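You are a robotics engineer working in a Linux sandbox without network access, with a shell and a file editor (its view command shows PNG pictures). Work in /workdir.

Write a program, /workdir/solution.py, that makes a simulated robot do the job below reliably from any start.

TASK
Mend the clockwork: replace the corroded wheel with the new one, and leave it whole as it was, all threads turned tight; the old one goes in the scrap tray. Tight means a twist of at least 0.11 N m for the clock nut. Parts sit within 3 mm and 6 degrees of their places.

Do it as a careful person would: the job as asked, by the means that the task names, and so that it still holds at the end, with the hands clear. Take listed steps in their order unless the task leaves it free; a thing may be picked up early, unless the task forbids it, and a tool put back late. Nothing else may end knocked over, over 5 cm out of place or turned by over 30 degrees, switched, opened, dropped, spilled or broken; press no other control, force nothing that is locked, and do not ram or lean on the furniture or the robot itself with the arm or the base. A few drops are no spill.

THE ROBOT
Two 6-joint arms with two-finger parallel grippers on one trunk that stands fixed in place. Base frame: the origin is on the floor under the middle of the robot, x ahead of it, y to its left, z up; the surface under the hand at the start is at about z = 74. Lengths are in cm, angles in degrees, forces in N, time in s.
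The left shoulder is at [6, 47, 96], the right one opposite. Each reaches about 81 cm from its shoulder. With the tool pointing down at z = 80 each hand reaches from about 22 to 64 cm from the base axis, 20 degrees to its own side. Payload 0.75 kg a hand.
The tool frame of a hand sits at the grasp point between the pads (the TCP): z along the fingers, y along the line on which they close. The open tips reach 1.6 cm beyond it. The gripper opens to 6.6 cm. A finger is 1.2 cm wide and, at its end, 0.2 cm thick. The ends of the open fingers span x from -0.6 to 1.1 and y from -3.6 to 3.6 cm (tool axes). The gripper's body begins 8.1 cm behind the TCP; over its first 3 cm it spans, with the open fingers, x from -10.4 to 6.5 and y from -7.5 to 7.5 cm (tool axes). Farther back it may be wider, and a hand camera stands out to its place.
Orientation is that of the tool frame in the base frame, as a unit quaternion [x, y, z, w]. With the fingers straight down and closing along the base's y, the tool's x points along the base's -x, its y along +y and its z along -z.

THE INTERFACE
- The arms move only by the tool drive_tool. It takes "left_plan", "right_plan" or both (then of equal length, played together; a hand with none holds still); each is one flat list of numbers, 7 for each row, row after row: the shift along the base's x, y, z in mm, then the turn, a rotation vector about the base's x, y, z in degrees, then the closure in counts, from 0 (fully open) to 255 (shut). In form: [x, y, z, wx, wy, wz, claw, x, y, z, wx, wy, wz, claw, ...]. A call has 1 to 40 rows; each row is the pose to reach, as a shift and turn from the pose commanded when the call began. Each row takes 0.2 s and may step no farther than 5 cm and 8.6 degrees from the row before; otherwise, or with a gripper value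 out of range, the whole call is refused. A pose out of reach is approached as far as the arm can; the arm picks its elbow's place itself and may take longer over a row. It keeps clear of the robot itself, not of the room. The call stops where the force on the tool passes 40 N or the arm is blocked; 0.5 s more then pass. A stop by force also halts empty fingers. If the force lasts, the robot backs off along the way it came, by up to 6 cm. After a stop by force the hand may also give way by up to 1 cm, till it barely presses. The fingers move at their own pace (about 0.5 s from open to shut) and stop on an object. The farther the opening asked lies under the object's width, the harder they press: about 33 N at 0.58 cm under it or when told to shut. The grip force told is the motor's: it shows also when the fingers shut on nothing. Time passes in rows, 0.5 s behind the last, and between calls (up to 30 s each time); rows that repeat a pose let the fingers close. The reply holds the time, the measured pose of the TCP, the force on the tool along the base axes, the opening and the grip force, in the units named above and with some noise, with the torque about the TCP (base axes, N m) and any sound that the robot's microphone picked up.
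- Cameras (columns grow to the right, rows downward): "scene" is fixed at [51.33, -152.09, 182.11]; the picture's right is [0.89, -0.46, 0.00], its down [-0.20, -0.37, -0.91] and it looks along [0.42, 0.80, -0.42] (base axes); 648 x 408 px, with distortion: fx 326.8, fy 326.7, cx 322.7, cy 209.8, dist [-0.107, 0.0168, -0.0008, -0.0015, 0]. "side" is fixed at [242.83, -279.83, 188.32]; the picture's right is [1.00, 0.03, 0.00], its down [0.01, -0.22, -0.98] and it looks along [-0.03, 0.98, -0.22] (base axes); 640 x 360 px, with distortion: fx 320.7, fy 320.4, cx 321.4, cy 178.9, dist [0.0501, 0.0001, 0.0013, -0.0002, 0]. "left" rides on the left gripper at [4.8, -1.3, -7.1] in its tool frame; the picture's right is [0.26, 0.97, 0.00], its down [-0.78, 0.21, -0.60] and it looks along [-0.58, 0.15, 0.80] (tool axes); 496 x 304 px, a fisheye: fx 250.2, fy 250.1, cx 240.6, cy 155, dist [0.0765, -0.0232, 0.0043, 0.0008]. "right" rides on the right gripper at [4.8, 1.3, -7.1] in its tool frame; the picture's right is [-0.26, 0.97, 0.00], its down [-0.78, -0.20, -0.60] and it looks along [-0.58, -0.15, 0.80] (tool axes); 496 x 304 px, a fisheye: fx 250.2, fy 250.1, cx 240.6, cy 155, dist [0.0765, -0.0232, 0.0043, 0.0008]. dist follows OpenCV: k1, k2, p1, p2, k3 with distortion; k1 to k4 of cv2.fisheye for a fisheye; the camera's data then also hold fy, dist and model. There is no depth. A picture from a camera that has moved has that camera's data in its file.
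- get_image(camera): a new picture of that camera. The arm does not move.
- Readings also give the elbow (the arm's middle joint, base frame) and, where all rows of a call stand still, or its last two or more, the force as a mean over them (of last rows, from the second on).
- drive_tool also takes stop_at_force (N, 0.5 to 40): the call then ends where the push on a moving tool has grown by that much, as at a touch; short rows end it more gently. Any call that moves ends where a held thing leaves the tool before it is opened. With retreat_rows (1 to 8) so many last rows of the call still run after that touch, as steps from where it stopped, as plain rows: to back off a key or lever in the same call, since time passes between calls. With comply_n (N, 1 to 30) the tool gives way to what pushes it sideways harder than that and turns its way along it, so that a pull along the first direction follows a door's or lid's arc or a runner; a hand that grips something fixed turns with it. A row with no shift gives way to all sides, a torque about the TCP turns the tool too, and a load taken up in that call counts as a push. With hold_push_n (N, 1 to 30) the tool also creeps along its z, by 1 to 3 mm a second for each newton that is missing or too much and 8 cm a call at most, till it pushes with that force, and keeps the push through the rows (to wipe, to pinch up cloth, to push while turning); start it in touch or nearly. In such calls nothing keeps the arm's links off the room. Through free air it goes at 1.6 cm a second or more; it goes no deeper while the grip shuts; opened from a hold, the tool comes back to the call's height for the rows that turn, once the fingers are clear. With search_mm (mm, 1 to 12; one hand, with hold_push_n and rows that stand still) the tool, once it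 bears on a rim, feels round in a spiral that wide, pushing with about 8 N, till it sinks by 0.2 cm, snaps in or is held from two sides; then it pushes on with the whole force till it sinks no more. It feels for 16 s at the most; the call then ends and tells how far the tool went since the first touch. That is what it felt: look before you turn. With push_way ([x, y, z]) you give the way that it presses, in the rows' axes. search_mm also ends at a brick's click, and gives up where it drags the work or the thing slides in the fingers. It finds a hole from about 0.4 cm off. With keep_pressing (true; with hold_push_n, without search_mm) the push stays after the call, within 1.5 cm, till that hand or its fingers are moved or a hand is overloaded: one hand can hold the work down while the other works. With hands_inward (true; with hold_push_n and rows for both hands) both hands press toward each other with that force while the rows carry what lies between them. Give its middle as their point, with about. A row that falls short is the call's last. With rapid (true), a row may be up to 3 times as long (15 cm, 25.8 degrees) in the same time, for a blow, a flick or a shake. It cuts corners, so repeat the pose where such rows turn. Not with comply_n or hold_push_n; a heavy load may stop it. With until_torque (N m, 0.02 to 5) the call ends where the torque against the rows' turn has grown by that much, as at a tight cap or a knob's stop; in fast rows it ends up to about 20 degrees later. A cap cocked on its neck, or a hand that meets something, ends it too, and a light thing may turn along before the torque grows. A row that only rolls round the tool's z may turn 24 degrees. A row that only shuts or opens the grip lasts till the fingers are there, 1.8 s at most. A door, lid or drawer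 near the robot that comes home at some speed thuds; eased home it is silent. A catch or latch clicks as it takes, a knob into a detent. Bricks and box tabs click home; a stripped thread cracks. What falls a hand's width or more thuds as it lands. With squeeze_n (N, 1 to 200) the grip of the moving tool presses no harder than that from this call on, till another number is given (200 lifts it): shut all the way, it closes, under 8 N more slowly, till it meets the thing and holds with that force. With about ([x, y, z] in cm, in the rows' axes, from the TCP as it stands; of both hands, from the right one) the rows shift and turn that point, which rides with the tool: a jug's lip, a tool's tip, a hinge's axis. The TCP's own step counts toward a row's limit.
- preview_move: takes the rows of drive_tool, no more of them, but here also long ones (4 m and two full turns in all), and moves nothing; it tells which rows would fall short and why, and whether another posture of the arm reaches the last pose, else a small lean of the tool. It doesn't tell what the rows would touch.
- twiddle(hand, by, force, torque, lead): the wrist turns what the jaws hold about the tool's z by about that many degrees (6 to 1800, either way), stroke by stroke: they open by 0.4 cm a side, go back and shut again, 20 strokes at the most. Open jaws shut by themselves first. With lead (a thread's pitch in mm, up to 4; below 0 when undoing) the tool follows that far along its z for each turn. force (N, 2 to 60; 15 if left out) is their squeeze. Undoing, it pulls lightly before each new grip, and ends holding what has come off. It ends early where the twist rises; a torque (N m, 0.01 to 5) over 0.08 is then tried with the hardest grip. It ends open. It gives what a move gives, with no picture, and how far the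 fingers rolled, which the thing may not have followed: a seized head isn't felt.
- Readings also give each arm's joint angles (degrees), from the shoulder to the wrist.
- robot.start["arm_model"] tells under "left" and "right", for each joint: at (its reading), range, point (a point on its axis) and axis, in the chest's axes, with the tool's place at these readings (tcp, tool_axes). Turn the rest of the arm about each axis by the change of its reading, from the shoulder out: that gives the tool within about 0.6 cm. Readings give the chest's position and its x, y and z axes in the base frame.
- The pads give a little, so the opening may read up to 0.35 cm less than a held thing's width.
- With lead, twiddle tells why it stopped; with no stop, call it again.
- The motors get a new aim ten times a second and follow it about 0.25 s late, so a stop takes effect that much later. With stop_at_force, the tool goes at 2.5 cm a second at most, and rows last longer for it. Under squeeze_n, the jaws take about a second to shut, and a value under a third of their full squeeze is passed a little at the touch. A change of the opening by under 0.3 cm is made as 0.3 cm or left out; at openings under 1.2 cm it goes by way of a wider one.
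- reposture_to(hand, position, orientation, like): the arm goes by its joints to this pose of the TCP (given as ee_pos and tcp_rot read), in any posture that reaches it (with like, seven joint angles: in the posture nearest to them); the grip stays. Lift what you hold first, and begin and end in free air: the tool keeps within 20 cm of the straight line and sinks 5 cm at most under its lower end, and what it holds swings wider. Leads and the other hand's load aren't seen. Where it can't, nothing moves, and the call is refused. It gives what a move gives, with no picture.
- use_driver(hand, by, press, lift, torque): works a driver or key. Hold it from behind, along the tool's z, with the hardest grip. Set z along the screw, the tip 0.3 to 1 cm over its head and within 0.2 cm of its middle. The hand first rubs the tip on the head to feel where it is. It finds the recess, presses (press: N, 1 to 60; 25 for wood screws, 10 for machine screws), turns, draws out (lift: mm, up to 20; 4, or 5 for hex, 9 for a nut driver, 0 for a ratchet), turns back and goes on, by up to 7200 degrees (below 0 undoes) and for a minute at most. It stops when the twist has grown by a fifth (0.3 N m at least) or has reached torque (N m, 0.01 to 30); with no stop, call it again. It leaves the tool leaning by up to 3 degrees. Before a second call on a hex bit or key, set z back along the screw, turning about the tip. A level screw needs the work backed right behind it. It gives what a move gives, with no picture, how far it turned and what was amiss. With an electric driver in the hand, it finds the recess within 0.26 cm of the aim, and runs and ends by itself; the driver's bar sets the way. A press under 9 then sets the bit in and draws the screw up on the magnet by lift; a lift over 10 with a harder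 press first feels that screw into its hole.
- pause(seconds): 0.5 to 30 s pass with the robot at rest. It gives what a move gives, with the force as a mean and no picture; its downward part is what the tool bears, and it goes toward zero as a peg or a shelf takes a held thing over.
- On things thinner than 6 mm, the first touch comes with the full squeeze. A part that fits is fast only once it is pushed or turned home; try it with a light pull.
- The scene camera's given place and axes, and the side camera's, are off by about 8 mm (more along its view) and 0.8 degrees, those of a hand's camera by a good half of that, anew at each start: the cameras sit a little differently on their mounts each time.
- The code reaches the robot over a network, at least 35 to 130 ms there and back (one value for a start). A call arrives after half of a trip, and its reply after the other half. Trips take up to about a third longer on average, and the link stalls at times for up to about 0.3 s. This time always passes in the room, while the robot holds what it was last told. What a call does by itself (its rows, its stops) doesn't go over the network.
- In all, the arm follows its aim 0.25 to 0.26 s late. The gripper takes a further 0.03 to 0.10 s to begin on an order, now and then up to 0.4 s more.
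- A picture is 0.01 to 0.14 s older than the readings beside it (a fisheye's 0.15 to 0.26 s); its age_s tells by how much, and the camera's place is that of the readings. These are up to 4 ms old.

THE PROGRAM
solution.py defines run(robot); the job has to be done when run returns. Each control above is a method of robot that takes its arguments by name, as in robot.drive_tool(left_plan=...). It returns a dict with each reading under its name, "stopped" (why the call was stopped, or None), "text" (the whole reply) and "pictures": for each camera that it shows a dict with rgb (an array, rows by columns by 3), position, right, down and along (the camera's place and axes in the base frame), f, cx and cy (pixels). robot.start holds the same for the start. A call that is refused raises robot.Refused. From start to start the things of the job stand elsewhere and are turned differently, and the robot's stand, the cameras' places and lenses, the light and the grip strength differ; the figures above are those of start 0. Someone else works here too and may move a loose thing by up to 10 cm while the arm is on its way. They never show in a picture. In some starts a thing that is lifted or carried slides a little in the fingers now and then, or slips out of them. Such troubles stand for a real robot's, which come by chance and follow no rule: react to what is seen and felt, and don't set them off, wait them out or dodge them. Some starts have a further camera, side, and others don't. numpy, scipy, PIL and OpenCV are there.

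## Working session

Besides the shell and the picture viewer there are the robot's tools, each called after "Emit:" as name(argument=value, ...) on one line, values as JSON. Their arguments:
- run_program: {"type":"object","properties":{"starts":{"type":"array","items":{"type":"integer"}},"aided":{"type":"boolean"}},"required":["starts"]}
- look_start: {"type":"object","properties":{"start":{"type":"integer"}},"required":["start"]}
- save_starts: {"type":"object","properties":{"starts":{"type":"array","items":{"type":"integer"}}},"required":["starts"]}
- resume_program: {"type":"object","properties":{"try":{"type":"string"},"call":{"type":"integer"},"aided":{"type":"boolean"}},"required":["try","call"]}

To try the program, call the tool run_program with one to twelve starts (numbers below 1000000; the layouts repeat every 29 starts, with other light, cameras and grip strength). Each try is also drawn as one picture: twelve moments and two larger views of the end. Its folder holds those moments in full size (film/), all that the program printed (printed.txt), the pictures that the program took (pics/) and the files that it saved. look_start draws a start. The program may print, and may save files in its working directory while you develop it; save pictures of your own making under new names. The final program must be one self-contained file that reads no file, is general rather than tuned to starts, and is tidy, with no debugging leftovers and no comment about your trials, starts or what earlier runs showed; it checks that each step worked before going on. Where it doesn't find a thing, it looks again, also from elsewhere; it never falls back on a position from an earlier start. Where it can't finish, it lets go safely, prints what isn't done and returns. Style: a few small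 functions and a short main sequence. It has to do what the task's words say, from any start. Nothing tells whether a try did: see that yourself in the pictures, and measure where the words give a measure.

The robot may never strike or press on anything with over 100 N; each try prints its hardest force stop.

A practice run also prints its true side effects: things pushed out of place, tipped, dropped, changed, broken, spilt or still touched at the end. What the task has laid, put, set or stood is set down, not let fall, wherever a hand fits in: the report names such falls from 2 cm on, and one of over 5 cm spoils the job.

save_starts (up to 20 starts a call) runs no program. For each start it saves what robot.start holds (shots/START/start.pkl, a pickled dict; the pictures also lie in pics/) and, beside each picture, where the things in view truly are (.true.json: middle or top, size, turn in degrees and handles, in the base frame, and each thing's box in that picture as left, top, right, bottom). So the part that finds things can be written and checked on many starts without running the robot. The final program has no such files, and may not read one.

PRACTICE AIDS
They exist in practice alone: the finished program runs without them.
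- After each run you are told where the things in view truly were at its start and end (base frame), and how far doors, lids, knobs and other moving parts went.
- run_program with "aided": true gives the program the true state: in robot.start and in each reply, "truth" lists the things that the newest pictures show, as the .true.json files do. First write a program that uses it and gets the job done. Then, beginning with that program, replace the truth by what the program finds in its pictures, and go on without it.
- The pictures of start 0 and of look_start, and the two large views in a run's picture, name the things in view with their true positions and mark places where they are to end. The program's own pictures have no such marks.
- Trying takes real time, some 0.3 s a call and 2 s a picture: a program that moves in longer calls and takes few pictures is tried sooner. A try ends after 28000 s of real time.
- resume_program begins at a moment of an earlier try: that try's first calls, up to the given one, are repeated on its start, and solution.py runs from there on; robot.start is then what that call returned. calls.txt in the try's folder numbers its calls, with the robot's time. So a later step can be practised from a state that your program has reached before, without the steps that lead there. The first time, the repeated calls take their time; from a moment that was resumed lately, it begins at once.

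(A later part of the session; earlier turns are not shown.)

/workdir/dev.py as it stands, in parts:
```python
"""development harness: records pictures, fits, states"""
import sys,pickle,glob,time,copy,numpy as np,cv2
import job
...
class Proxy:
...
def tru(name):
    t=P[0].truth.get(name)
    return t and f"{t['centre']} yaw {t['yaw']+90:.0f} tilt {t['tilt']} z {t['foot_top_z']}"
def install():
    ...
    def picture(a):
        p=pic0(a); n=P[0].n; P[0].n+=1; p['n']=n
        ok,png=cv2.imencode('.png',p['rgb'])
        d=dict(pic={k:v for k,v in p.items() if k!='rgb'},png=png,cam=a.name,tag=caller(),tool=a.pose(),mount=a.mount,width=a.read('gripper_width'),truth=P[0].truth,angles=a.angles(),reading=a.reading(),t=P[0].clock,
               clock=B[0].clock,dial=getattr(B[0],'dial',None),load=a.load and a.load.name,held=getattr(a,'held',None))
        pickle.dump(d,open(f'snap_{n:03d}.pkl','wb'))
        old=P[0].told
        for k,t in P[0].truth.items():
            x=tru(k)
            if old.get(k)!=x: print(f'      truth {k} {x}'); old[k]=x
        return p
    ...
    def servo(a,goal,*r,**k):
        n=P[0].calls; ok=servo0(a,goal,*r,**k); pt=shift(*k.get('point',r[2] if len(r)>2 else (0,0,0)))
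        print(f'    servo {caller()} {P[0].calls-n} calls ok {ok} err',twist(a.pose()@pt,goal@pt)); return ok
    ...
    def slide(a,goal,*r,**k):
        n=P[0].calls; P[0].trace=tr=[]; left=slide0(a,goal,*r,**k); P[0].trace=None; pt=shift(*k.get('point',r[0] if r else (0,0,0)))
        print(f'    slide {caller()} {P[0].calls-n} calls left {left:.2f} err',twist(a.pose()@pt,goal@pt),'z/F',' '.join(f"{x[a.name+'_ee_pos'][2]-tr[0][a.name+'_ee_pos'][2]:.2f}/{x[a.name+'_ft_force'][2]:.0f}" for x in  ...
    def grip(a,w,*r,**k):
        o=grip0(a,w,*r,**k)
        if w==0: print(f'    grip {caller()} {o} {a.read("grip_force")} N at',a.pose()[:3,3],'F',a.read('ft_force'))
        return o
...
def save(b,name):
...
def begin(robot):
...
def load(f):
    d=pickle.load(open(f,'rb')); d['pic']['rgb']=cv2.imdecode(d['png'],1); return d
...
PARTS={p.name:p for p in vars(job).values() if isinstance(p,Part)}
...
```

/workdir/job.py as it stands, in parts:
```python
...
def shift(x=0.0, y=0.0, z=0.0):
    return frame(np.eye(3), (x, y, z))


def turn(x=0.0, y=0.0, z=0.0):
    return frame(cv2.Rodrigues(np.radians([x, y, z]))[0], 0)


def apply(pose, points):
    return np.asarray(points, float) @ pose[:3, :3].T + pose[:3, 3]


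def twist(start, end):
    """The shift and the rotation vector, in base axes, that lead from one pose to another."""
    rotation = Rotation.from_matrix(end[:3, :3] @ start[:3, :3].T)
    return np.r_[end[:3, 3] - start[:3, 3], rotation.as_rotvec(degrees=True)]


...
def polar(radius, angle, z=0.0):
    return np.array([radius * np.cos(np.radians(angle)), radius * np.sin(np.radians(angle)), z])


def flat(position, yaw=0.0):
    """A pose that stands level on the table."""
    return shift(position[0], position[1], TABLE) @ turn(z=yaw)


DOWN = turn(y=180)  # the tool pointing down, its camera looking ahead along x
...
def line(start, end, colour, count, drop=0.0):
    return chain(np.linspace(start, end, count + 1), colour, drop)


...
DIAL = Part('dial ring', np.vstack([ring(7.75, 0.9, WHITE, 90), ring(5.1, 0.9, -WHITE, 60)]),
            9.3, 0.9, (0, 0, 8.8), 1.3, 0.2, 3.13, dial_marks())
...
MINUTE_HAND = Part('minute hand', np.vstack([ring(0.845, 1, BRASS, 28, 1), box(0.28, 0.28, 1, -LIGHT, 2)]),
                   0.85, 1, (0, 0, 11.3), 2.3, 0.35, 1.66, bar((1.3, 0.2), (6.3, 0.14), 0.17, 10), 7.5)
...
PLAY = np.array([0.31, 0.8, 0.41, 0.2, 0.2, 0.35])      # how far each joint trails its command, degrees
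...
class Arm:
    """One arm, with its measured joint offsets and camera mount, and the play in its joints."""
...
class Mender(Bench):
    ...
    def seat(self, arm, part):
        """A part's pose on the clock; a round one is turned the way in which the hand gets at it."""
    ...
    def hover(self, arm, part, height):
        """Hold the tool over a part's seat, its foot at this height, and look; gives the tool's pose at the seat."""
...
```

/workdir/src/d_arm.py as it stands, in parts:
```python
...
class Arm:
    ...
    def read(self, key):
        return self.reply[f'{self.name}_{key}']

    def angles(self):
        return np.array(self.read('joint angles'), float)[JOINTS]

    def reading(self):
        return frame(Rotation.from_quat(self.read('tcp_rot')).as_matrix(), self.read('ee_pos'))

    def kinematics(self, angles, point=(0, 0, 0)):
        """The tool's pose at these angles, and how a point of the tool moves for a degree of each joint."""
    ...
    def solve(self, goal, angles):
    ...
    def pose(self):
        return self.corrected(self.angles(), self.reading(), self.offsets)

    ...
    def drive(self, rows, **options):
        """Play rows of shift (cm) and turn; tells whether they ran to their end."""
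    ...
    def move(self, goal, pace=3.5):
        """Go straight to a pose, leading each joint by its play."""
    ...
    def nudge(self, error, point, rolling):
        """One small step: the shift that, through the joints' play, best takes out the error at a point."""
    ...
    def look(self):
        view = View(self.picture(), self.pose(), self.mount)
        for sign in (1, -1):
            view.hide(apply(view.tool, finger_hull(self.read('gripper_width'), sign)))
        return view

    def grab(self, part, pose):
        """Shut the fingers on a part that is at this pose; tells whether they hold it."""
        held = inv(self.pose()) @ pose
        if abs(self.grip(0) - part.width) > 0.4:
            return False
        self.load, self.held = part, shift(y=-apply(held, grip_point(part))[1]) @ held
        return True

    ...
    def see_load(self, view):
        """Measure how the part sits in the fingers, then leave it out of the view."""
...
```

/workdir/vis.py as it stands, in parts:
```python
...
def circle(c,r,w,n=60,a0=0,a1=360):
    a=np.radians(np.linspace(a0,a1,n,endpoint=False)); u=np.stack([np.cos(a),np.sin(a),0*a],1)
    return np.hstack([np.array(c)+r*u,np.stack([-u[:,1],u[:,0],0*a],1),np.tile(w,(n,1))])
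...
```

```bash
cd /workdir; sed -n '/STATE plan/,$p' runs/024_start3/log.txt | cut -c1-230 | grep -v "^  File\|^    [a-z]*(\|\^\^"; head -5 runs/024_start3/calls.txt | cut -c1-200
```

```text
=== STATE plan t=120.0 calls 95
      truth leaflet [71.3, -25.0, 87.3] yaw -2 tilt 0 z [74.0, 100.5]
  [24] fit see_clock<hover<unscrew share 0.99 at [43.24 -8.68 73.91] yaw -17.8 tilt 0.0 moved [ 0.08  0.03 -0.09 -0.01 -0.    0.17]
    roll 165 -> q6 164.4 at [43.09 -8.92 88.49] F [-0.3, -0.8, 0.3] T [0.03, -0.02, 0.06] 3.4
    servo screw<unscrew<lay_aside 3 calls ok True err [ 0.05  0.02 -0.05  0.78 -0.15 -0.01]
    grip screw<unscrew<lay_aside 2.07 22.6 N at [43.19 -8.71 88.32] F [-3.3, -4.0, 0.3]
    roll -330 -> q6 -164.8 at [43.24 -8.72 88.34] F [-1.5, 1.0, 5.5] T [-0.04, 0.02, -0.06] 2.04
    roll 330 -> q6 163.8 at [43.37 -8.76 88.44] F [-0.5, -1.6, 0.4] T [-0.06, 0.03, 0.05] 3.4
    servo screw<unscrew<lay_aside 1 calls ok True err [ 0.02  0.02  0.11  0.69 -0.21  0.62]
    grip screw<unscrew<lay_aside 2.0 23.1 N at [43.2  -8.68 88.22] F [1.1, -0.3, 0.9]
    roll -330 -> q6 -164.1 at [43.22 -8.7  88.25] F [1.2, 1.5, 3.2] T [-0.02, -0.07, -0.07] 2.0
    roll 329 -> q6 164.3 at [43.03 -8.65 88.11] F [1.9, 1.3, 0.5] T [-0.01, 0.06, 0.06] 3.4
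    servo screw<unscrew<lay_aside 1 calls ok True err [-0.01  0.04 -0.11  0.72 -0.04  0.06]
    grip screw<unscrew<lay_aside 2.04 22.8 N at [43.17 -8.69 88.52] F [-5.9, -4.8, 0.8]
    roll -329 -> q6 -164.7 at [43.21 -8.71 88.56] F [-5.4, -2.7, 2.9] T [-0.01, -0.09, -0.08] 2.0
    roll 330 -> q6 164.1 at [43.48 -8.63 88.61] F [-1.1, -0.6, -1.0] T [0.0, -0.03, 0.08] 3.4
    servo screw<unscrew<lay_aside 4 calls ok True err [-0.06  0.04  0.04  0.84 -0.26  0.77]
    grip screw<unscrew<lay_aside 2.04 22.6 N at [43.22 -8.65 88.53] F [-0.7, -2.0, 1.2]
    roll -330 -> q6 -164.5 at [43.27 -8.69 88.56] F [1.6, 2.6, 2.2] T [-0.07, 0.0, -0.08] 2.0
    roll 330 -> q6 164.3 at [43.26 -8.52 88.65] F [-0.8, 0.0, 0.6] T [-0.02, -0.04, 0.05] 3.4
    servo screw<unscrew<lay_aside 2 calls ok True err [ 0.07 -0.03 -0.07  0.95 -0.45 -0.  ]
    grip screw<unscrew<lay_aside 2.04 22.7 N at [43.22 -8.64 88.65] F [0.4, 1.6, -0.1]
    roll -329 -> q6 -164.0 at [43.26 -8.67 88.74] F [-2.7, -4.4, -0.1] T [0.04, -0.16, -0.03] 2.0
    roll 330 -> q6 164.4 at [43.17 -8.51 88.9 ] F [-2.0, -1.6, -0.6] T [-0.01, -0.05, 0.11] 3.4
    servo screw<unscrew<lay_aside 1 calls ok True err [-0.05 -0.   -0.04  0.93 -0.19  0.08]
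    grip screw<unscrew<lay_aside 2.04 23.1 N at [43.2  -8.67 88.49] F [2.5, 5.0, 1.7]
    roll -329 -> q6 -164.8 at [43.23 -8.67 88.55] F [1.8, 2.8, 2.0] T [-0.08, -0.09, -0.07] 2.0
    roll 330 -> q6 164.2 at [43.26 -8.9  88.45] F [-1.1, -0.2, -1.0] T [0.06, -0.05, 0.09] 3.4
    servo screw<unscrew<lay_aside 4 calls ok True err [-0.03  0.04 -0.    0.94 -0.21  0.65]
    grip screw<unscrew<lay_aside 2.04 22.9 N at [43.2  -8.63 88.69] F [2.4, 2.4, -0.1]
    roll -330 -> q6 -164.1 at [43.25 -8.66 88.71] F [2.2, 1.6, 2.0] T [-0.02, -0.03, -0.02] 2.0
      truth minute hand [46.2, -10.0, 85.8] yaw -15 tilt 1 z [85.2, 86.4]
      truth clock nut [43.0, -9.1, 87.6] yaw 104 tilt 0 z [86.8, 88.3]
  [25] fit see_clock<hover<lift_off share 0.98 at [43.21 -8.65 73.91] yaw -17.8 tilt 0.0 moved [-0.03  0.03 -0.09 -0.    0.02 -0.03]
    servo lift_off<unscrew<lay_aside 1 calls ok True err [ 0.01  0.04 -0.05 -0.02  0.1  -0.85]
    servo lift_off<unscrew<lay_aside 3 calls ok True err [ 0.01 -0.04 -0.06  0.25 -0.2   0.81]
    grip grab<lift_off<unscrew 2.07 23.5 N at [43.28 -8.68 88.83] F [-4.2, -3.7, -0.3]
    slide lift_off<unscrew<lay_aside 7 calls left -0.07 err [-0.07 -0.03 -0.07  1.03 -0.63  0.81] z/F 0.00/-1 0.34/-0 0.64/-1 0.82/-1 1.00/-1 1.25/-2 1.44/-2
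    slide put<lay_aside 7 calls left 0.53 err [-0.12 -0.08 -0.53 -0.18  0.74 -0.97] z/F 0.00/-0 -0.10/1 -0.37/1 -0.67/2 -0.89/2 -0.94/9 -1.01/16
      truth clock nut [29.8, -26.3, 74.7] yaw 104 tilt 0 z [74.0, 75.5]
  [26] search sight<locate<lay_aside score 1.00 at [ 30.12 -25.88  74.  ] yaw 45
  [26] fit settle<sight<locate share 0.89 at [ 30.14 -25.87  73.99] yaw 45.0 tilt 0.0 moved [ 0.02  0.01 -0.01  0.   -0.01 -0.  ]
=== STATE off_clock_nut t=256.6 calls 179
  [27] fit see_clock<hover<lift_off share 0.93 at [43.24 -8.76 73.93] yaw -17.9 tilt 0.0 moved [ 0.04 -0.12 -0.07  0.02  0.02 -0.01]
    servo lift_off<take_off<lay_aside 1 calls ok True err [ 0.12  0.02  0.1  -0.4   0.01  0.74]
    servo lift_off<take_off<lay_aside 3 calls ok True err [-0.02 -0.02  0.07 -0.87  0.57  1.08]
    grip grab<lift_off<take_off 1.66 23.2 N at [43.26 -8.78 87.19] F [-4.3, -6.5, -0.4]
    slide lift_off<take_off<lay_aside 12 calls left -0.13 err [-0.15 -0.25 -0.13  0.09 -0.46  1.11] z/F 0.00/0 0.22/-1 0.57/-1 0.79/-1 1.14/-2 1.37/-2 1.64/-2 1.86/-2 2.27/-2 2.51/-2 2.79/-3 3.08/-3
    slide put<lay_aside 7 calls left 0.50 err [-0.21 -0.12 -0.5   0.26 -0.19  0.  ] z/F 0.00/1 -0.22/1 -0.49/2 -0.72/1 -0.93/2 -0.94/13 -1.08/15
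      truth minute hand [35.6, -28.3, 74.5] yaw 34 tilt 0 z [74.0, 75.0]
  [28] search sight<locate<lay_aside score 1.00 at [ 33.24 -29.88  74.  ] yaw 30
  [28] fit settle<sight<locate share 0.92 at [ 33.22 -29.8   73.96] yaw 32.8 tilt 0.0 moved [-0.02  0.08 -0.04  0.01 -0.01  2.82]
  [28] search settle<sight<locate score 1.00 at [ 33.22 -29.8   73.96] yaw 34
  [28] fit settle<sight<locate share 0.95 at [ 33.24 -29.8   73.93] yaw 34.4 tilt 0.0 moved [ 0.02  0.   -0.04  0.   -0.    0.79]
=== STATE off_minute_hand t=294.6 calls 217
  [29] fit see_clock<hover<lift_off share 0.94 at [43.27 -8.77 73.88] yaw -17.9 tilt 0.0 moved [ 0.02 -0.01 -0.12  0.02  0.   -0.03]
    servo lift_off<take_off<lay_aside 2 calls ok True err [ 0.1   0.01  0.15  0.5  -0.28  1.07]
    servo lift_off<take_off<lay_aside 2 calls ok True err [-0.03  0.03  0.06 -0.11  0.19  1.18]
    grip grab<lift_off<take_off 2.0 22.5 N at [43.29 -8.8  85.96] F [0.6, 0.0, 2.1]
   >> drive_tool heard: pop
    slide lift_off<take_off<lay_aside 16 calls left -0.01 err [-0.21 -0.23 -0.01  1.68 -1.44  1.12] z/F 0.00/-3 0.24/-1 0.52/-1 0.74/-0 1.05/-1 1.38/-2 1.54/-2 1.81/-3 2.23/-3 2.49/-2 2.75/-2 3.05/-3 3.36/-2 3.64/-3 3.95/-2 4.28/-
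    slide put<lay_aside 6 calls left 0.63 err [ 0.24 -0.04 -0.63 -0.11  0.35  0.21] z/F 0.00/2 -0.18/1 -0.42/2 -0.81/-1 -0.95/3 -0.96/8
      truth hour hand [47.7, -48.2, 74.5] yaw 0 tilt 0 z [74.0, 75.0]
      truth yarn cone [79.0, -74.0, 87.9] yaw -65 tilt 0 z [82.0, 93.8]
Traceback (most recent call last):
KeyError: 'yaw'
1 1.6 s drive_tool
2 1.6 s get_image
3 3.3 s drive_tool
4 3.3 s get_image
5 4.9 s drive_tool
```

```bash
cd /workdir && sed -i "s/{t\['yaw'\]+90:.0f} tilt {t\['tilt'\]} z {t\['foot_top_z'\]}/{t.get('yaw',0)+90:.0f} tilt {t.get('tilt')} z {t.get('foot_top_z')}/" dev.py && python3 - <<'P'
s=open('/workdir/dev.py').read()
s=s.replace("if old.get(k)!=x: print","if old.get(k)!=x and (k in PARTS or 'clock' in k): print")
open('/workdir/dev.py','w').write(s)
P
cat > lg.sh <<'E'
#!/bin/sh
# lg.sh RUN [from-state] [to-state]
f=$(ls -d runs/$(printf %03d ${1%%_*})_start${1#*_} 2>/dev/null || ls -d runs/$(printf %03d $1)_* | head -1)
if [ -n "$2" ]; then sed -n "/STATE $2/,/STATE ${3:-zzzz}/p" $f/log.txt; else cat $f/log.txt; fi | cut -c1-${W:-230} | grep -v "^  File\|\^\^"
E
chmod +x lg.sh
```

```text
(no output)
```

Emit:
resume_program(try="024_start3", call=217, aided=true)

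```text
start 3: the program crashed; ended at 295 s after 0 calls; force stops 0; side effects: none; picture: runs/025_start3/film.png
truly, at the start (base frame, cm): clock movement middle [43.0, -9.1, 80.8], turned -108.0 degrees; hour wheel middle [43.0, -9.1, 83.3], turned -108.0 degrees; new wheel middle [37.1, 14.3, 74.9], turned -37.0 degrees; dial ring middle [43.6, -9.3, 83.2], turned -108.0 degrees; minute hand middle [46.1, -10.1, 85.8], turned -108.0 degrees; hour hand middle [45.2, -9.8, 84.7], turned -108.0 degrees; clock nut middle [43.0, -9.1, 87.1], turned -108.0 degrees; corroded wheel middle [41.1, -5.4, 81.7], turned -108.0 degrees; scrap tray top [52.0, -36.0, 74.4], turned -90.0 degrees; scrap tray middle [52.0, -36.0, 75.2], turned -90.0 degrees
truly, at the end (base frame, cm): clock movement middle [43.0, -9.1, 80.8], turned -108.0 degrees; hour wheel middle [43.0, -9.1, 83.3], turned -108.0 degrees; new wheel middle [37.1, 14.3, 74.9], turned -37.0 degrees; dial ring middle [43.6, -9.3, 83.2], turned -108.0 degrees; minute hand middle [35.6, -28.3, 74.5], turned -56.0 degrees; hour hand middle [45.2, -9.8, 84.7], turned -108.0 degrees; clock nut middle [29.8, -26.3, 74.7], turned 14.0 degrees; corroded wheel middle [41.1, -5.4, 81.7], turned -108.0 degrees; scrap tray top [52.0, -36.0, 74.4], turned -90.0 degrees; scrap tray middle [52.0, -36.0, 75.2], turned -90.0 degrees; leaflet middle [71.3, -25.0, 87.3], turned -92.0 degrees
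Traceback (most recent call last):
  File "solution.py", line 5, in run
    def run(robot): staged(robot,S)
                    ~~~~~~^^^^^^^^^
  File "/workdir/dev.py", line 105, in staged
    b,name=begin(robot); names=[n for n,_ in stages]; done=name; err=''
           ~~~~~^^^^^^^
  File "/workdir/dev.py", line 89, in begin
    raise RuntimeError('no state '+key)
RuntimeError: no state 294.6_[27.66,35.12,102.33]_[32.81,-30.52,79.92]
```

```bash
cd /workdir && python3 - <<'P'
import pickle,glob
from dev import *
for f in sorted(glob.glob('runs/024_start3/state_*.pkl')): print(f,pickle.load(open(f,'rb'))[:2])
P
sed -n 214,219p runs/024_start3/calls.txt; grep -n "key" dev.py
```

```text
runs/024_start3/state_arms.pkl ('arms', '90.8_[28.22,35.16,101.84]_[40.86,-11.11,94.21]')
runs/024_start3/state_off_clock_nut.pkl ('off_clock_nut', '256.6_[27.67,35.12,102.34]_[29.97,-26.32,80.12]')
runs/024_start3/state_off_minute_hand.pkl ('off_minute_hand', '294.6_[27.67,35.12,102.33]_[32.81,-30.52,79.91]')
runs/024_start3/state_plan.pkl ('plan', '120.0_[27.83,35.06,101.7]_[28.03,-35.72,102.53]')
214 292.6 s drive_tool
215 293.6 s drive_tool
216 294.6 s drive_tool
217 294.6 s get_image
218 296.6 s drive_tool
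219 299.6 s drive_tool
73:    key=f"{P[0].last['clock']}_{P[0].last['left_ee_pos']}_{P[0].last['right_ee_pos']}".replace(' ','')
74:    pickle.dump((name,key,b),open(f'state_{name}.pkl','wb'))
81:    s=robot.start; key=f"{s['clock']}_{s['left_ee_pos']}_{s['right_ee_pos']}".replace(' ','')
85:        if k==key:
89:    raise RuntimeError('no state '+key)
```

```bash
cd /workdir && python3 - <<'P'
s=open('dev.py').read()
s=s.replace("        if k==key:\n","        nums=lambda t:np.array(re.findall(r'-?[0-9.]+',t),float)\n        if abs(nums(k)-nums(key)).max()<0.11:\n")
s=s.replace("import sys,pickle","import re,sys,pickle")
open('dev.py','w').write(s)
P
```

```text
(no output)
```

Emit:
resume_program(try="024_start3", call=217, aided=true)

```text
start 3: the program ran to its end; ended at 381 s after 89 calls; force stops 0; side effects: none; picture: runs/026_start3/film.png
truly, at the start (base frame, cm): clock movement middle [43.0, -9.1, 80.8], turned -108.0 degrees; hour wheel middle [43.0, -9.1, 83.3], turned -108.0 degrees; new wheel middle [37.1, 14.3, 74.9], turned -37.0 degrees; dial ring middle [43.6, -9.3, 83.2], turned -108.0 degrees; minute hand middle [46.1, -10.1, 85.8], turned -108.0 degrees; hour hand middle [45.2, -9.8, 84.7], turned -108.0 degrees; clock nut middle [43.0, -9.1, 87.1], turned -108.0 degrees; corroded wheel middle [41.1, -5.4, 81.7], turned -108.0 degrees; scrap tray top [52.0, -36.0, 74.4], turned -90.0 degrees; scrap tray middle [52.0, -36.0, 75.2], turned -90.0 degrees
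truly, at the end (base frame, cm): clock movement middle [42.8, -9.2, 80.8], turned -107.0 degrees; hour wheel middle [42.8, -9.3, 83.3], turned -108.0 degrees; new wheel middle [37.1, 14.3, 74.9], turned -37.0 degrees; dial ring middle [43.4, -9.4, 83.2], turned -107.0 degrees; minute hand middle [35.6, -28.3, 74.5], turned -56.0 degrees; hour hand middle [47.9, -48.3, 74.5], turned -91.0 degrees; clock nut middle [29.8, -26.3, 74.7], turned 14.0 degrees; corroded wheel middle [40.8, -5.5, 81.7], turned -107.0 degrees; scrap tray top [52.0, -36.0, 74.4], turned -90.0 degrees; scrap tray middle [52.0, -36.0, 75.2], turned -90.0 degrees; leaflet middle [71.3, -25.0, 87.3], turned -92.0 degrees
truly, parts that move: wool winder cone turns from 0 (shut) to 360 (open) degrees: 0 at the start, 0 to 0 on the way, 0 at the end
done off_hour_hand Lost('the dial ring slipped out of the fingers') calls 89 pics 4 real 101
```

```bash
cd /workdir && W=330 ./lg.sh 26; tail -3 runs/026_start3/calls.txt
```

```text
resumed /workdir/runs/024_start3/state_off_minute_hand.pkl
      truth clock movement [43.0, -9.1, 80.8] yaw -18 tilt 0 z [74.0, 87.6]
      truth hour wheel [43.0, -9.1, 83.3] yaw -18 tilt 0 z [81.5, 85.1]
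      truth new wheel [37.1, 14.3, 74.9] yaw 53 tilt 0 z [74.0, 75.7]
      truth dial ring [43.6, -9.3, 83.2] yaw -18 tilt 0 z [82.8, 83.7]
      truth minute hand [35.6, -28.3, 74.5] yaw 34 tilt 0 z [74.0, 75.0]
      truth hour hand [45.2, -9.8, 84.7] yaw -18 tilt 0 z [84.2, 85.2]
      truth clock nut [29.8, -26.3, 74.7] yaw 104 tilt 0 z [74.0, 75.5]
      truth corroded wheel [41.1, -5.4, 81.7] yaw -18 tilt 0 z [80.8, 82.5]
      truth scrap tray [52.0, -36.0, 75.2] yaw 0 tilt 0 z [74.0, 76.4]
  [0] fit see_clock<hover<lift_off share 0.95 at [43.24 -8.79 73.94] yaw -17.8 tilt 0.0 moved [-0.01 -0.03 -0.06  0.02  0.    0.02]
    servo lift_off<take_off<lay_aside 1 calls ok True err [ 0.05  0.06 -0.15 -0.13 -0.5   0.54]
    servo lift_off<take_off<lay_aside 2 calls ok True err [ 0.06  0.02  0.08 -0.09  0.34 -0.38]
    grip grab<lift_off<take_off 2.0 23.2 N at [43.18 -8.76 85.99] F [0.5, -1.3, 1.0]
   >> drive_tool heard: pop
    slide lift_off<take_off<lay_aside 16 calls left -0.00 err [-0.09 -0.22 -0.    1.15 -0.96 -1.1 ] z/F 0.00/-3 0.23/-1 0.45/-1 0.75/-2 1.09/-2 1.36/-2 1.63/-1 1.96/-3 2.12/-2 2.56/-1 2.80/-0 3.23/-1 3.52/-2 3.73/-1 3.88/-2 4.29/-2
    slide put<lay_aside 7 calls left 0.63 err [-0.03 -0.   -0.63 -0.09  0.22  1.08] z/F 0.00/2 -0.27/1 -0.50/1 -0.71/1 -0.97/2 -1.00/8 -1.02/13
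      truth hour wheel [43.0, -9.1, 83.3] yaw -19 tilt 0 z [81.5, 85.1]
      truth hour hand [47.9, -48.3, 74.5] yaw -1 tilt 0 z [74.0, 75.0]
  [1] search sight<locate<lay_aside score 1.00 at [ 46.12 -48.12  74.  ] yaw 0
  [1] fit settle<sight<locate share 0.95 at [ 46.09 -47.97  74.01] yaw 0.0 tilt 0.0 moved [-0.03  0.15  0.01 -0.   -0.    0.  ]
  [1] search settle<sight<locate score 1.00 at [ 46.09 -47.97  74.01] yaw 0
  [1] fit settle<sight<locate share 0.96 at [ 46.08 -47.96  74.02] yaw -1.2 tilt 0.0 moved [-0.01  0.    0.01  0.   -0.   -1.21]
=== STATE off_hour_hand t=335.2 calls 41
  [2] fit see_clock<hover<lift_off share 0.98 at [43.16 -8.63 73.87] yaw -17.9 tilt 0.1 moved [-0.1   0.16 -0.13  0.01 -0.09 -0.03]
    servo lift_off<take_off<lay_aside 1 calls ok True err [ 0.12 -0.03 -0.34 -0.05  0.04  0.19]
    servo lift_off<take_off<lay_aside 3 calls ok True err [ 0.   -0.05 -0.02  0.01 -0.58 -0.31]
    grip grab<lift_off<take_off 3.11 23.1 N at [37.01 -6.59 83.81] F [-3.9, -3.0, 2.1]
    slide lift_off<take_off<lay_aside 7 calls left 1.01 err [ 0.04 -0.09  1.01  0.66 -0.95 -0.6 ] z/F 0.00/-1 0.20/-2 0.49/-3 0.71/-3 0.85/-9 0.86/-18 0.87/-18
    slide lift_off<take_off<lay_aside 7 calls left 0.14 err [-0.01 -0.12 -0.14 -0.15  0.03 -0.56] z/F 0.00/-12 -0.06/-2 -0.29/-1 -0.50/-0 -0.79/1 -0.96/3 -0.96/3
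  [3] fit see_clock<hover<lift_off share 0.97 at [43.14 -8.61 73.9 ] yaw -18.0 tilt 0.0 moved [-0.01  0.02 -0.1  -0.02 -0.05 -0.17]
    servo lift_off<take_off<lay_aside 1 calls ok True err [-0.01  0.14  0.02  0.17  0.13 -0.22]
    servo lift_off<take_off<lay_aside 2 calls ok True err [-0.01  0.02  0.05  0.61 -0.26 -0.18]
    grip grab<lift_off<take_off 3.11 22.8 N at [37.   -6.63 83.75] F [-3.8, -5.1, 0.3]
Traceback (most recent call last):
job.Lost: the dial ring slipped out of the fingers
304 379.0 s drive_tool
305 379.7 s drive_tool
306 380.5 s drive_tool
```

View /workdir/runs/026_start3/film.png

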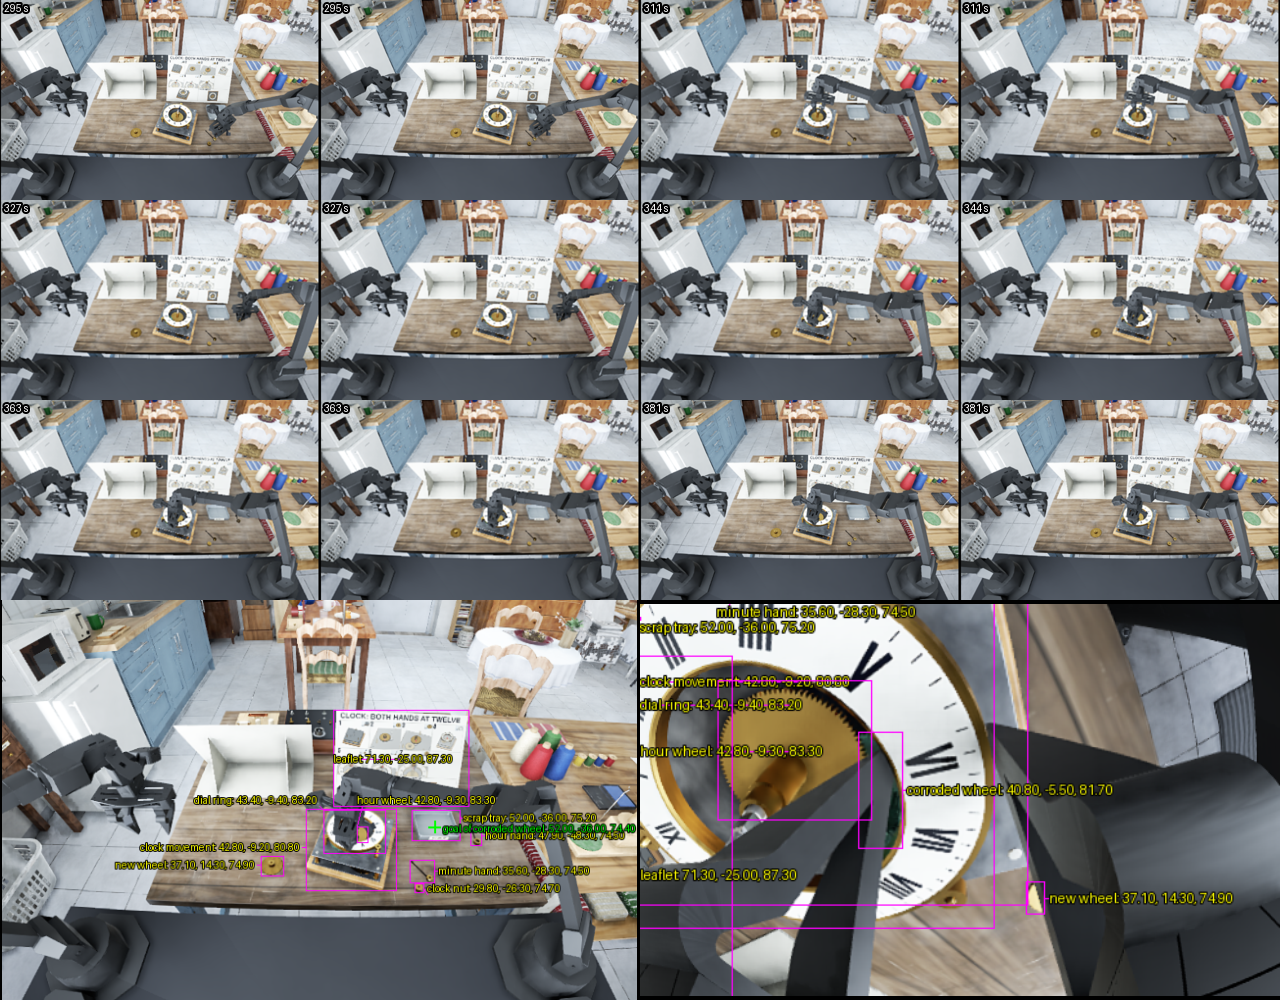

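```bash
cd /workdir && cat > solution.py <<'E'
import sys; sys.path.insert(0,'/workdir')
from dev import *
import io
def quiet(): return contextlib.redirect_stdout(io.StringIO())
def report(b,a,g0,tag):
    with quiet(): ok=a.see_load(a.look())
    rel=inv(b.clock@shift(z=8.8))@a.pose()@a.held
    eyes=[apply(rel,polar(8.6,k))-polar(8.6,k) for k in (0,125,235)]
    R=b.clock[:3,:3].T; t=twist(g0@shift(z=1.1),a.pose()@shift(z=1.1))
    print(tag,'tool',R@t[:3],R@t[3:],'dial',twist(np.eye(4),rel)[3:],'eyes',*eyes,'F',a.read('ft_force'),ok,tru('dial ring')[-30:])
def run(robot):
    with quiet():
        b,_=begin(robot); a=b.worker
        goal=shift(z=-.7)@b.hover(a,DIAL,13)
        a.grip(DIAL.width+1.5); a.servo(shift(z=1.5)@goal,.15,.5); a.servo(goal,.07,.08); a.grab(DIAL,b.seat(a,DIAL))
    g0=a.pose(); report(b,a,g0,'grab')
    a.move(goal@shift(z=1)@turn(x=3*a.side)@shift(z=-1)); report(b,a,g0,'tilt')
    for k in range(7):
        a.nudge(np.array([0,0,.22,0,0,0]),(0,0,0),False); report(b,a,g0,'up')
        if a.read('ft_force')[2]<-14: break
E
```

```text
(no output)
```

Emit:
resume_program(try="026_start3", call=258, aided=true)

```text
start 3: the program ran to its end; ended at 357 s after 29 calls; force stops 0; side effects: dial ring is still touched; picture: runs/027_start3/film.png
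truly, at the start (base frame, cm): clock movement middle [43.0, -9.1, 80.8], turned -108.0 degrees; hour wheel middle [43.0, -9.1, 83.3], turned -108.0 degrees; new wheel middle [37.1, 14.3, 74.9], turned -37.0 degrees; dial ring middle [43.6, -9.3, 83.2], turned -108.0 degrees; minute hand middle [46.1, -10.1, 85.8], turned -108.0 degrees; hour hand middle [45.2, -9.8, 84.7], turned -108.0 degrees; clock nut middle [43.0, -9.1, 87.1], turned -108.0 degrees; corroded wheel middle [41.1, -5.4, 81.7], turned -108.0 degrees; scrap tray top [52.0, -36.0, 74.4], turned -90.0 degrees; scrap tray middle [52.0, -36.0, 75.2], turned -90.0 degrees
truly, at the end (base frame, cm): clock movement middle [43.0, -9.1, 80.8], turned -108.0 degrees; hour wheel middle [43.0, -9.1, 83.3], turned -109.0 degrees; new wheel middle [37.1, 14.3, 74.9], turned -37.0 degrees; dial ring middle [43.6, -9.3, 84.2], turned -108.0 degrees; minute hand middle [35.6, -28.3, 74.5], turned -56.0 degrees; hour hand middle [47.9, -48.3, 74.5], turned -91.0 degrees; clock nut middle [29.8, -26.3, 74.7], turned 14.0 degrees; corroded wheel middle [41.1, -5.4, 81.7], turned -108.0 degrees; scrap tray top [52.0, -36.0, 74.4], turned -90.0 degrees; scrap tray middle [52.0, -36.0, 75.2], turned -90.0 degrees; leaflet middle [71.3, -25.0, 87.3], turned -92.0 degrees
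truly, parts that move: wool winder cone turns from 0 (shut) to 360 (open) degrees: 0 at the start, 0 to 0 on the way, 0 at the end
grab tool [0. 0. 0.] [0. 0. 0.] dial [ 0.02 -0.11 -0.12] eyes [ 0.05 -0.05 -0.03] [ 0.06 -0.02 -0.05] [ 0.03 -0.02 -0.05] F [0.7, 3.1, 4.0] True  yaw -18 tilt 0 z [82.8, 83.7]
tilt tool [-0.03  0.05  0.17] [0.48 1.92 0.41] dial [ 0.78  0.73 -0.28] eyes [ 0.02 -0.05 -0.05] [0.05 0.01 0.22] [-0.01  0.02  0.03] F [-3.7, -3.6, 0.8] True  yaw -18 tilt 1 z [82.7, 84.0]
up tool [-0.06  0.05  0.31] [0.19 2.29 0.34] dial [ 0.54  1.05 -0.32] eyes [-0.01 -0.06  0.  ] [0.03 0.01 0.32] [-0.05  0.02  0.18] F [-2.7, -4.8, -1.5] True  yaw -18 tilt 1 z [82.7, 84.1]
up tool [-0.05  0.04  0.42] [0.07 2.52 0.19] dial [-0.21  1.51 -0.33] eyes [ 0.   -0.08 -0.01] [ 0.05 -0.    0.32] [-0.03 -0.    0.37] F [-2.0, -0.7, -2.8] True  yaw -18 tilt 2 z [82.7, 84.3]
up tool [-0.08  0.    0.64] [-0.2   2.73  0.22] dial [-1.65  2.19 -0.14] eyes [-0.04 -0.08  0.01] [-0.02 -0.04  0.33] [-0.05 -0.03  0.73] F [-0.9, -3.0, -2.8] True  yaw -18 tilt 3 z [82.5, 84.7]
up tool [-0.04  0.02  0.87] [-0.45  2.79  0.24] dial [-2.93  2.7  -0.04] eyes [-0.01 -0.05  0.1 ] [ 0.   -0.03  0.38] [ 0.01 -0.01  1.1 ] F [0.0, -0.7, -4.3] True  yaw -18 tilt 5 z [82.3, 85.2]
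up tool [-0.04  0.06  1.12] [-0.54  2.86  0.1 ] dial [-4.27  3.38 -0.05] eyes [-0.01 -0.04  0.17] [-0.   -0.02  0.44] [0.02 0.02 1.49] F [0.4, -1.4, -4.2] True  yaw -18 tilt 6 z [82.3, 85.5]
up tool [-0.05  0.04  1.32] [-0.72  3.    0.12] dial [-4.74  3.66 -0.08] eyes [-0.03 -0.07  0.3 ] [-0.01 -0.04  0.58] [0.   0.01 1.74] F [0.4, 0.0, -4.5] True  yaw -18 tilt 6 z [82.4, 85.8]
up tool [-0.04  0.04  1.45] [-0.97  3.05  0.14] dial [-4.76  4.08  0.01] eyes [-0.04 -0.05  0.31] [-0.03 -0.04  0.69] [0.02 0.01 1.86] F [1.3, -0.2, -6.2] True  yaw -18 tilt 6 z [82.4, 85.9]
```

```bash
cd /workdir && cat > solution.py <<'E'
import sys; sys.path.insert(0,'/workdir')
from dev import *
import io,itertools
def quiet(): return contextlib.redirect_stdout(io.StringIO())
WE=np.array([1,1,.5,.04,.04,.04]); SETS=np.array(list(itertools.product((0,1),repeat=6)))
def nudge2(self,error,point=(0,0,0),rolling=None,doubt=.15):
    start=self.solve(self.reading(),self.angles())
    slopes=self.kinematics(start+self.offsets,point)[1]*WE[:,None]
    ways=np.linalg.pinv(slopes*SETS[:,None])@(error*WE)*SETS
    leads=np.where(SETS,np.sign(ways)*PLAY,self.slack)
    costs=norm(ways@slopes.T-error*WE,axis=1)**2+norm(doubt*(leads-self.slack)*norm(slopes,axis=0),axis=1)**2
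    way,lead=ways[costs.argmin()],leads[costs.argmin()]
    self.drive([twist(self.kinematics(start+self.slack)[0],self.kinematics(start+way+lead)[0])])
    went=self.solve(self.reading(),self.angles())-start
    self.slack=np.where(abs(went)>.08,np.sign(went)*PLAY,np.clip(lead+way-went,-PLAY,PLAY))
def run(robot):
    with quiet():
        b,_=begin(robot); a=b.worker
        g=shift(z=9)@b.hover(a,MINUTE_HAND,15)@shift(z=4)
    rng=np.random.default_rng(0); G=[shift(*rng.uniform(-.25,.25,3))@g for _ in range(7)]; pt=(0,0,2)
    for name,f in (('old',lambda e:a.nudge(e,pt,True)),('new',lambda e:nudge2(a,e,pt))):
        a.move(g); s=''
        for T in G:
            for k in range(7):
                e=twist(a.pose()@shift(*pt),T@shift(*pt))
                if k: s+=f' {norm(e[:2])*10:.1f}'
                if norm(e[:2])<.04 and abs(e[2])<.1: break
                f(e)
            s+=f' ({norm(e[3:5]):.1f} {e[5]:.1f}) |'
        print(name,s)
        for sense in (-1,1):
            s=''
            for k in range(10):
                e=twist(a.pose()@shift(*pt),G[-1]@shift(*pt)); z=a.pose()[2,3]; e[2]=.25*sense; f(e)
                e=twist(a.pose()@shift(*pt),G[-1]@shift(*pt)); s+=f' {norm(e[:2])*10:.1f}/{(a.pose()[2,3]-z)*10:.1f}/{norm(e[3:5]):.1f}/{e[5]:.1f}'
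            print('  ',s)
E
```

```text
(no output)
```

Emit:
resume_program(try="026_start3", call=258)

```text
start 3: the program ran to its end; ended at 442 s after 129 calls; force stops 0; side effects: none; picture: runs/028_start3/film.png
truly, at the start (base frame, cm): clock movement middle [43.0, -9.1, 80.8], turned -108.0 degrees; hour wheel middle [43.0, -9.1, 83.3], turned -108.0 degrees; new wheel middle [37.1, 14.3, 74.9], turned -37.0 degrees; dial ring middle [43.6, -9.3, 83.2], turned -108.0 degrees; minute hand middle [46.1, -10.1, 85.8], turned -108.0 degrees; hour hand middle [45.2, -9.8, 84.7], turned -108.0 degrees; clock nut middle [43.0, -9.1, 87.1], turned -108.0 degrees; corroded wheel middle [41.1, -5.4, 81.7], turned -108.0 degrees; scrap tray top [52.0, -36.0, 74.4], turned -90.0 degrees; scrap tray middle [52.0, -36.0, 75.2], turned -90.0 degrees
truly, at the end (base frame, cm): clock movement middle [43.0, -9.1, 80.8], turned -108.0 degrees; hour wheel middle [43.0, -9.1, 83.3], turned -109.0 degrees; new wheel middle [37.1, 14.3, 74.9], turned -37.0 degrees; dial ring middle [43.6, -9.3, 83.2], turned -108.0 degrees; minute hand middle [35.6, -28.3, 74.5], turned -56.0 degrees; hour hand middle [47.9, -48.3, 74.5], turned -91.0 degrees; clock nut middle [29.8, -26.3, 74.7], turned 14.0 degrees; corroded wheel middle [41.1, -5.4, 81.7], turned -108.0 degrees; scrap tray top [52.0, -36.0, 74.4], turned -90.0 degrees; leaflet middle [71.3, -25.0, 87.3], turned -92.0 degrees; scrap tray middle [52.0, -36.0, 75.2], turned -90.0 degrees
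truly, parts that move: wool winder cone turns from 0 (shut) to 360 (open) degrees: 0 at the start, 0 to 0 on the way, 0 at the end
old  0.6 1.1 1.8 0.2 (0.7 -0.1) | 1.0 1.2 0.4 0.4 0.2 (0.7 0.2) | 1.2 0.5 1.5 0.8 1.2 0.7 (1.1 -0.3) | 0.9 0.9 1.1 0.6 0.8 1.1 (0.9 -0.3) | 2.1 0.9 1.0 0.7 0.6 0.3 (0.6 0.2) | 0.9 0.7 0.9 0.5 4.0 0.8 (0.6 0.1) | 0.2 3.5 0.6 0.7 0.9 6.6 (1.0 -0.0) |
    0.4/-1.8/1.1/0.4 0.3/-2.3/1.1/0.4 0.5/-3.8/1.2/-0.1 1.0/-3.1/1.1/-0.0 0.3/-2.0/1.5/-0.1 0.1/0.0/1.5/-0.1 1.0/-3.0/1.7/-0.1 0.4/-2.3/1.7/-0.1 0.8/-2.1/1.8/0.1 0.3/-5.3/1.4/-0.0
    1.3/1.7/1.1/-0.0 0.1/1.8/1.3/-0.1 0.5/1.9/1.1/0.0 0.5/3.7/1.1/0.0 0.2/2.3/1.0/-0.0 0.7/4.1/1.0/-0.1 0.5/1.5/0.6/-0.1 0.4/3.2/0.6/-0.1 0.4/4.5/0.6/0.2 0.6/0.5/0.6/0.1
new  0.4 (0.5 -0.1) | 0.9 0.2 0.2 0.4 (1.1 -0.2) | 1.5 3.2 1.6 0.9 0.8 0.4 (1.8 -0.2) | 0.6 0.9 0.5 1.1 1.1 0.4 (1.5 -0.1) | 2.4 1.4 1.0 2.3 2.7 1.4 (1.6 -0.7) | 2.6 1.9 2.9 1.1 0.8 2.3 (1.8 -0.2) | 1.1 1.9 0.5 1.4 0.7 1.4 (3.4 0.0) |
    0.3/-2.3/1.7/0.0 0.3/-2.0/1.7/0.1 0.7/-2.3/1.5/0.1 0.5/-2.1/1.8/-0.0 0.5/-3.4/1.6/0.0 1.0/-1.5/1.5/0.0 0.4/-2.5/2.0/-0.0 1.0/-2.1/2.2/-0.0 1.7/-3.0/1.6/0.2 1.3/-2.7/2.4/-0.2
    0.7/11.8/1.8/-0.2 1.7/7.3/1.5/0.2 0.2/0.7/1.6/-0.3 0.6/2.0/1.8/0.0 0.6/1.6/1.8/0.1 1.2/3.9/1.9/-0.0 1.6/1.8/1.6/0.1 0.4/2.0/0.8/-0.5 1.0/3.6/0.9/0.0 0.5/2.1/0.8/0.0
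```

```bash
cd /workdir && cat > solution.py <<'E'
import sys; sys.path.insert(0,'/workdir')
from dev import *
def run(robot):
    a=Arm(robot,'right'); a.move(flat((43,-12))@shift(z=22)@turn(z=20)@DOWN)
    rng=np.random.default_rng(1); q0=a.solve(a.reading(),a.angles()); c=np.zeros(6); v=np.ones(6); L=[]
    for k in range(110):
        v=np.where(rng.random(6)<.3,-v,v); v=np.where(abs(c)>2.5,-np.sign(c),v)
        step=v*PLAY*rng.choice([0,.25,.5,1,2],6)
        T0,T1=a.kinematics(q0+c)[0],a.kinematics(q0+c+step)[0]; c=c+step
        rows=1 if k<70 else 3
        a.drive([twist(T0,T1)]*rows); q=a.solve(a.reading(),a.angles())-q0; q2=q
        if k%5==0: a.reply=robot.pause(seconds=1); q2=a.solve(a.reading(),a.angles())-q0
        L.append(np.r_[c,q,q2,a.angles()-q0])
    np.save('L.npy',L); print(q0)
E
```

```text
(no output)
```

Emit:
run_program(starts=[3,16])

```text
start 3: the program ran to its end; ended at 140 s after 133 calls; force stops 0; side effects: none; picture: runs/029_start3/film.png
truly, at the start (base frame, cm): clock movement middle [43.0, -9.1, 80.8], turned -108.0 degrees; hour wheel middle [43.0, -9.1, 83.3], turned -108.0 degrees; new wheel middle [37.1, 14.3, 74.9], turned -37.0 degrees; dial ring middle [43.6, -9.3, 83.2], turned -108.0 degrees; minute hand middle [46.1, -10.1, 85.8], turned -108.0 degrees; hour hand middle [45.2, -9.8, 84.7], turned -108.0 degrees; clock nut middle [43.0, -9.1, 87.1], turned -108.0 degrees; corroded wheel middle [41.1, -5.4, 81.7], turned -108.0 degrees; scrap tray top [52.0, -36.0, 74.4], turned -90.0 degrees; scrap tray middle [52.0, -36.0, 75.2], turned -90.0 degrees
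truly, at the end (base frame, cm): clock movement middle [43.0, -9.1, 80.8], turned -108.0 degrees; hour wheel middle [43.0, -9.1, 83.3], turned -108.0 degrees; new wheel middle [37.1, 14.3, 74.9], turned -37.0 degrees; dial ring middle [43.6, -9.3, 83.2], turned -108.0 degrees; minute hand middle [46.1, -10.1, 85.8], turned -108.0 degrees; hour hand middle [45.2, -9.8, 84.7], turned -108.0 degrees; clock nut middle [43.0, -9.1, 87.1], turned -108.0 degrees; corroded wheel middle [41.1, -5.4, 81.7], turned -108.0 degrees; scrap tray top [52.0, -36.0, 74.4], turned -90.0 degrees; leaflet middle [71.3, -25.0, 87.3], turned -92.0 degrees; scrap tray middle [52.0, -36.0, 75.2], turned -90.0 degrees
[43.17 32.55 63.14  0.46 85.01 23.16]

start 16: the program ran to its end; ended at 142 s after 133 calls; force stops 0; side effects: none; picture: runs/029_start16/film.png
truly, at the start (base frame, cm): clock movement middle [43.6, -2.8, 80.8], turned -71.0 degrees; hour wheel middle [43.6, -2.8, 83.3], turned -71.0 degrees; new wheel middle [52.4, 20.5, 74.9], turned 108.0 degrees; dial ring middle [44.2, -2.6, 83.2], turned -71.0 degrees; minute hand middle [46.7, -1.7, 85.8], turned -71.0 degrees; hour hand middle [45.8, -2.0, 84.7], turned -71.0 degrees; clock nut middle [43.6, -2.8, 87.1], turned -71.0 degrees; corroded wheel middle [39.8, -1.0, 81.7], turned -71.0 degrees; scrap tray top [52.0, -36.0, 74.4], turned -90.0 degrees; scrap tray middle [52.0, -36.0, 75.2], turned -90.0 degrees
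truly, at the end (base frame, cm): clock movement middle [43.6, -2.8, 80.8], turned -71.0 degrees; hour wheel middle [43.6, -2.8, 83.3], turned -71.0 degrees; new wheel middle [52.4, 20.5, 74.9], turned 108.0 degrees; dial ring middle [44.2, -2.6, 83.2], turned -71.0 degrees; minute hand middle [46.7, -1.7, 85.8], turned -71.0 degrees; hour hand middle [45.8, -2.0, 84.7], turned -71.0 degrees; clock nut middle [43.6, -2.8, 87.1], turned -71.0 degrees; corroded wheel middle [39.8, -1.0, 81.7], turned -71.0 degrees; scrap tray top [52.0, -36.0, 74.4], turned -90.0 degrees; scrap tray middle [52.0, -36.0, 75.2], turned -90.0 degrees; leaflet middle [71.5, -38.9, 87.3], turned -94.0 degrees
[43.23 32.6  63.09  0.36 85.09 23.01]
```

```bash
cd /workdir && cat > p1.py <<'E'
import numpy as np,cv2
rows=[]
for r in ('029_start3','029_start16'):
    L=np.load(f'runs/{r}/L.npy'); c,q,q2=L[:,:6],L[:,6:12],L[:,12:18]
    print('creep',np.abs(q2-q)[0:70:5].mean(0).round(3),np.abs(q2-q)[70::5].mean(0).round(3))
    ims=[]
    for j in range(6):
        im=np.full((300,300,3),255,np.uint8); dq=q[1:,j]-q2[:-1,j]; s=(c-q)[1:,j]; s=s-np.median(s)
        for g in np.arange(-1.5,1.6,.5):
            cv2.line(im,(int(150+g*100),0),(int(150+g*100),300),(220,220,220)); cv2.line(im,(0,int(150+g*100)),(300,int(150+g*100)),(220,220,220))
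        for k,(x,y) in enumerate(zip(dq,s)): cv2.circle(im,(int(150+x*100),int(150-y*100)),2,(0,0,255) if k<69 else (255,0,0),-1)
        ims.append(im)
    rows.append(np.hstack(ims))
cv2.imwrite('v/m1.png',np.vstack(rows))
E
python3 p1.py
```

```text
creep [0.018 0.024 0.039 0.021 0.032 0.018] [0. 0. 0. 0. 0. 0.]
creep [0.013 0.052 0.096 0.046 0.067 0.035] [0.004 0.01  0.011 0.008 0.014 0.007]
```

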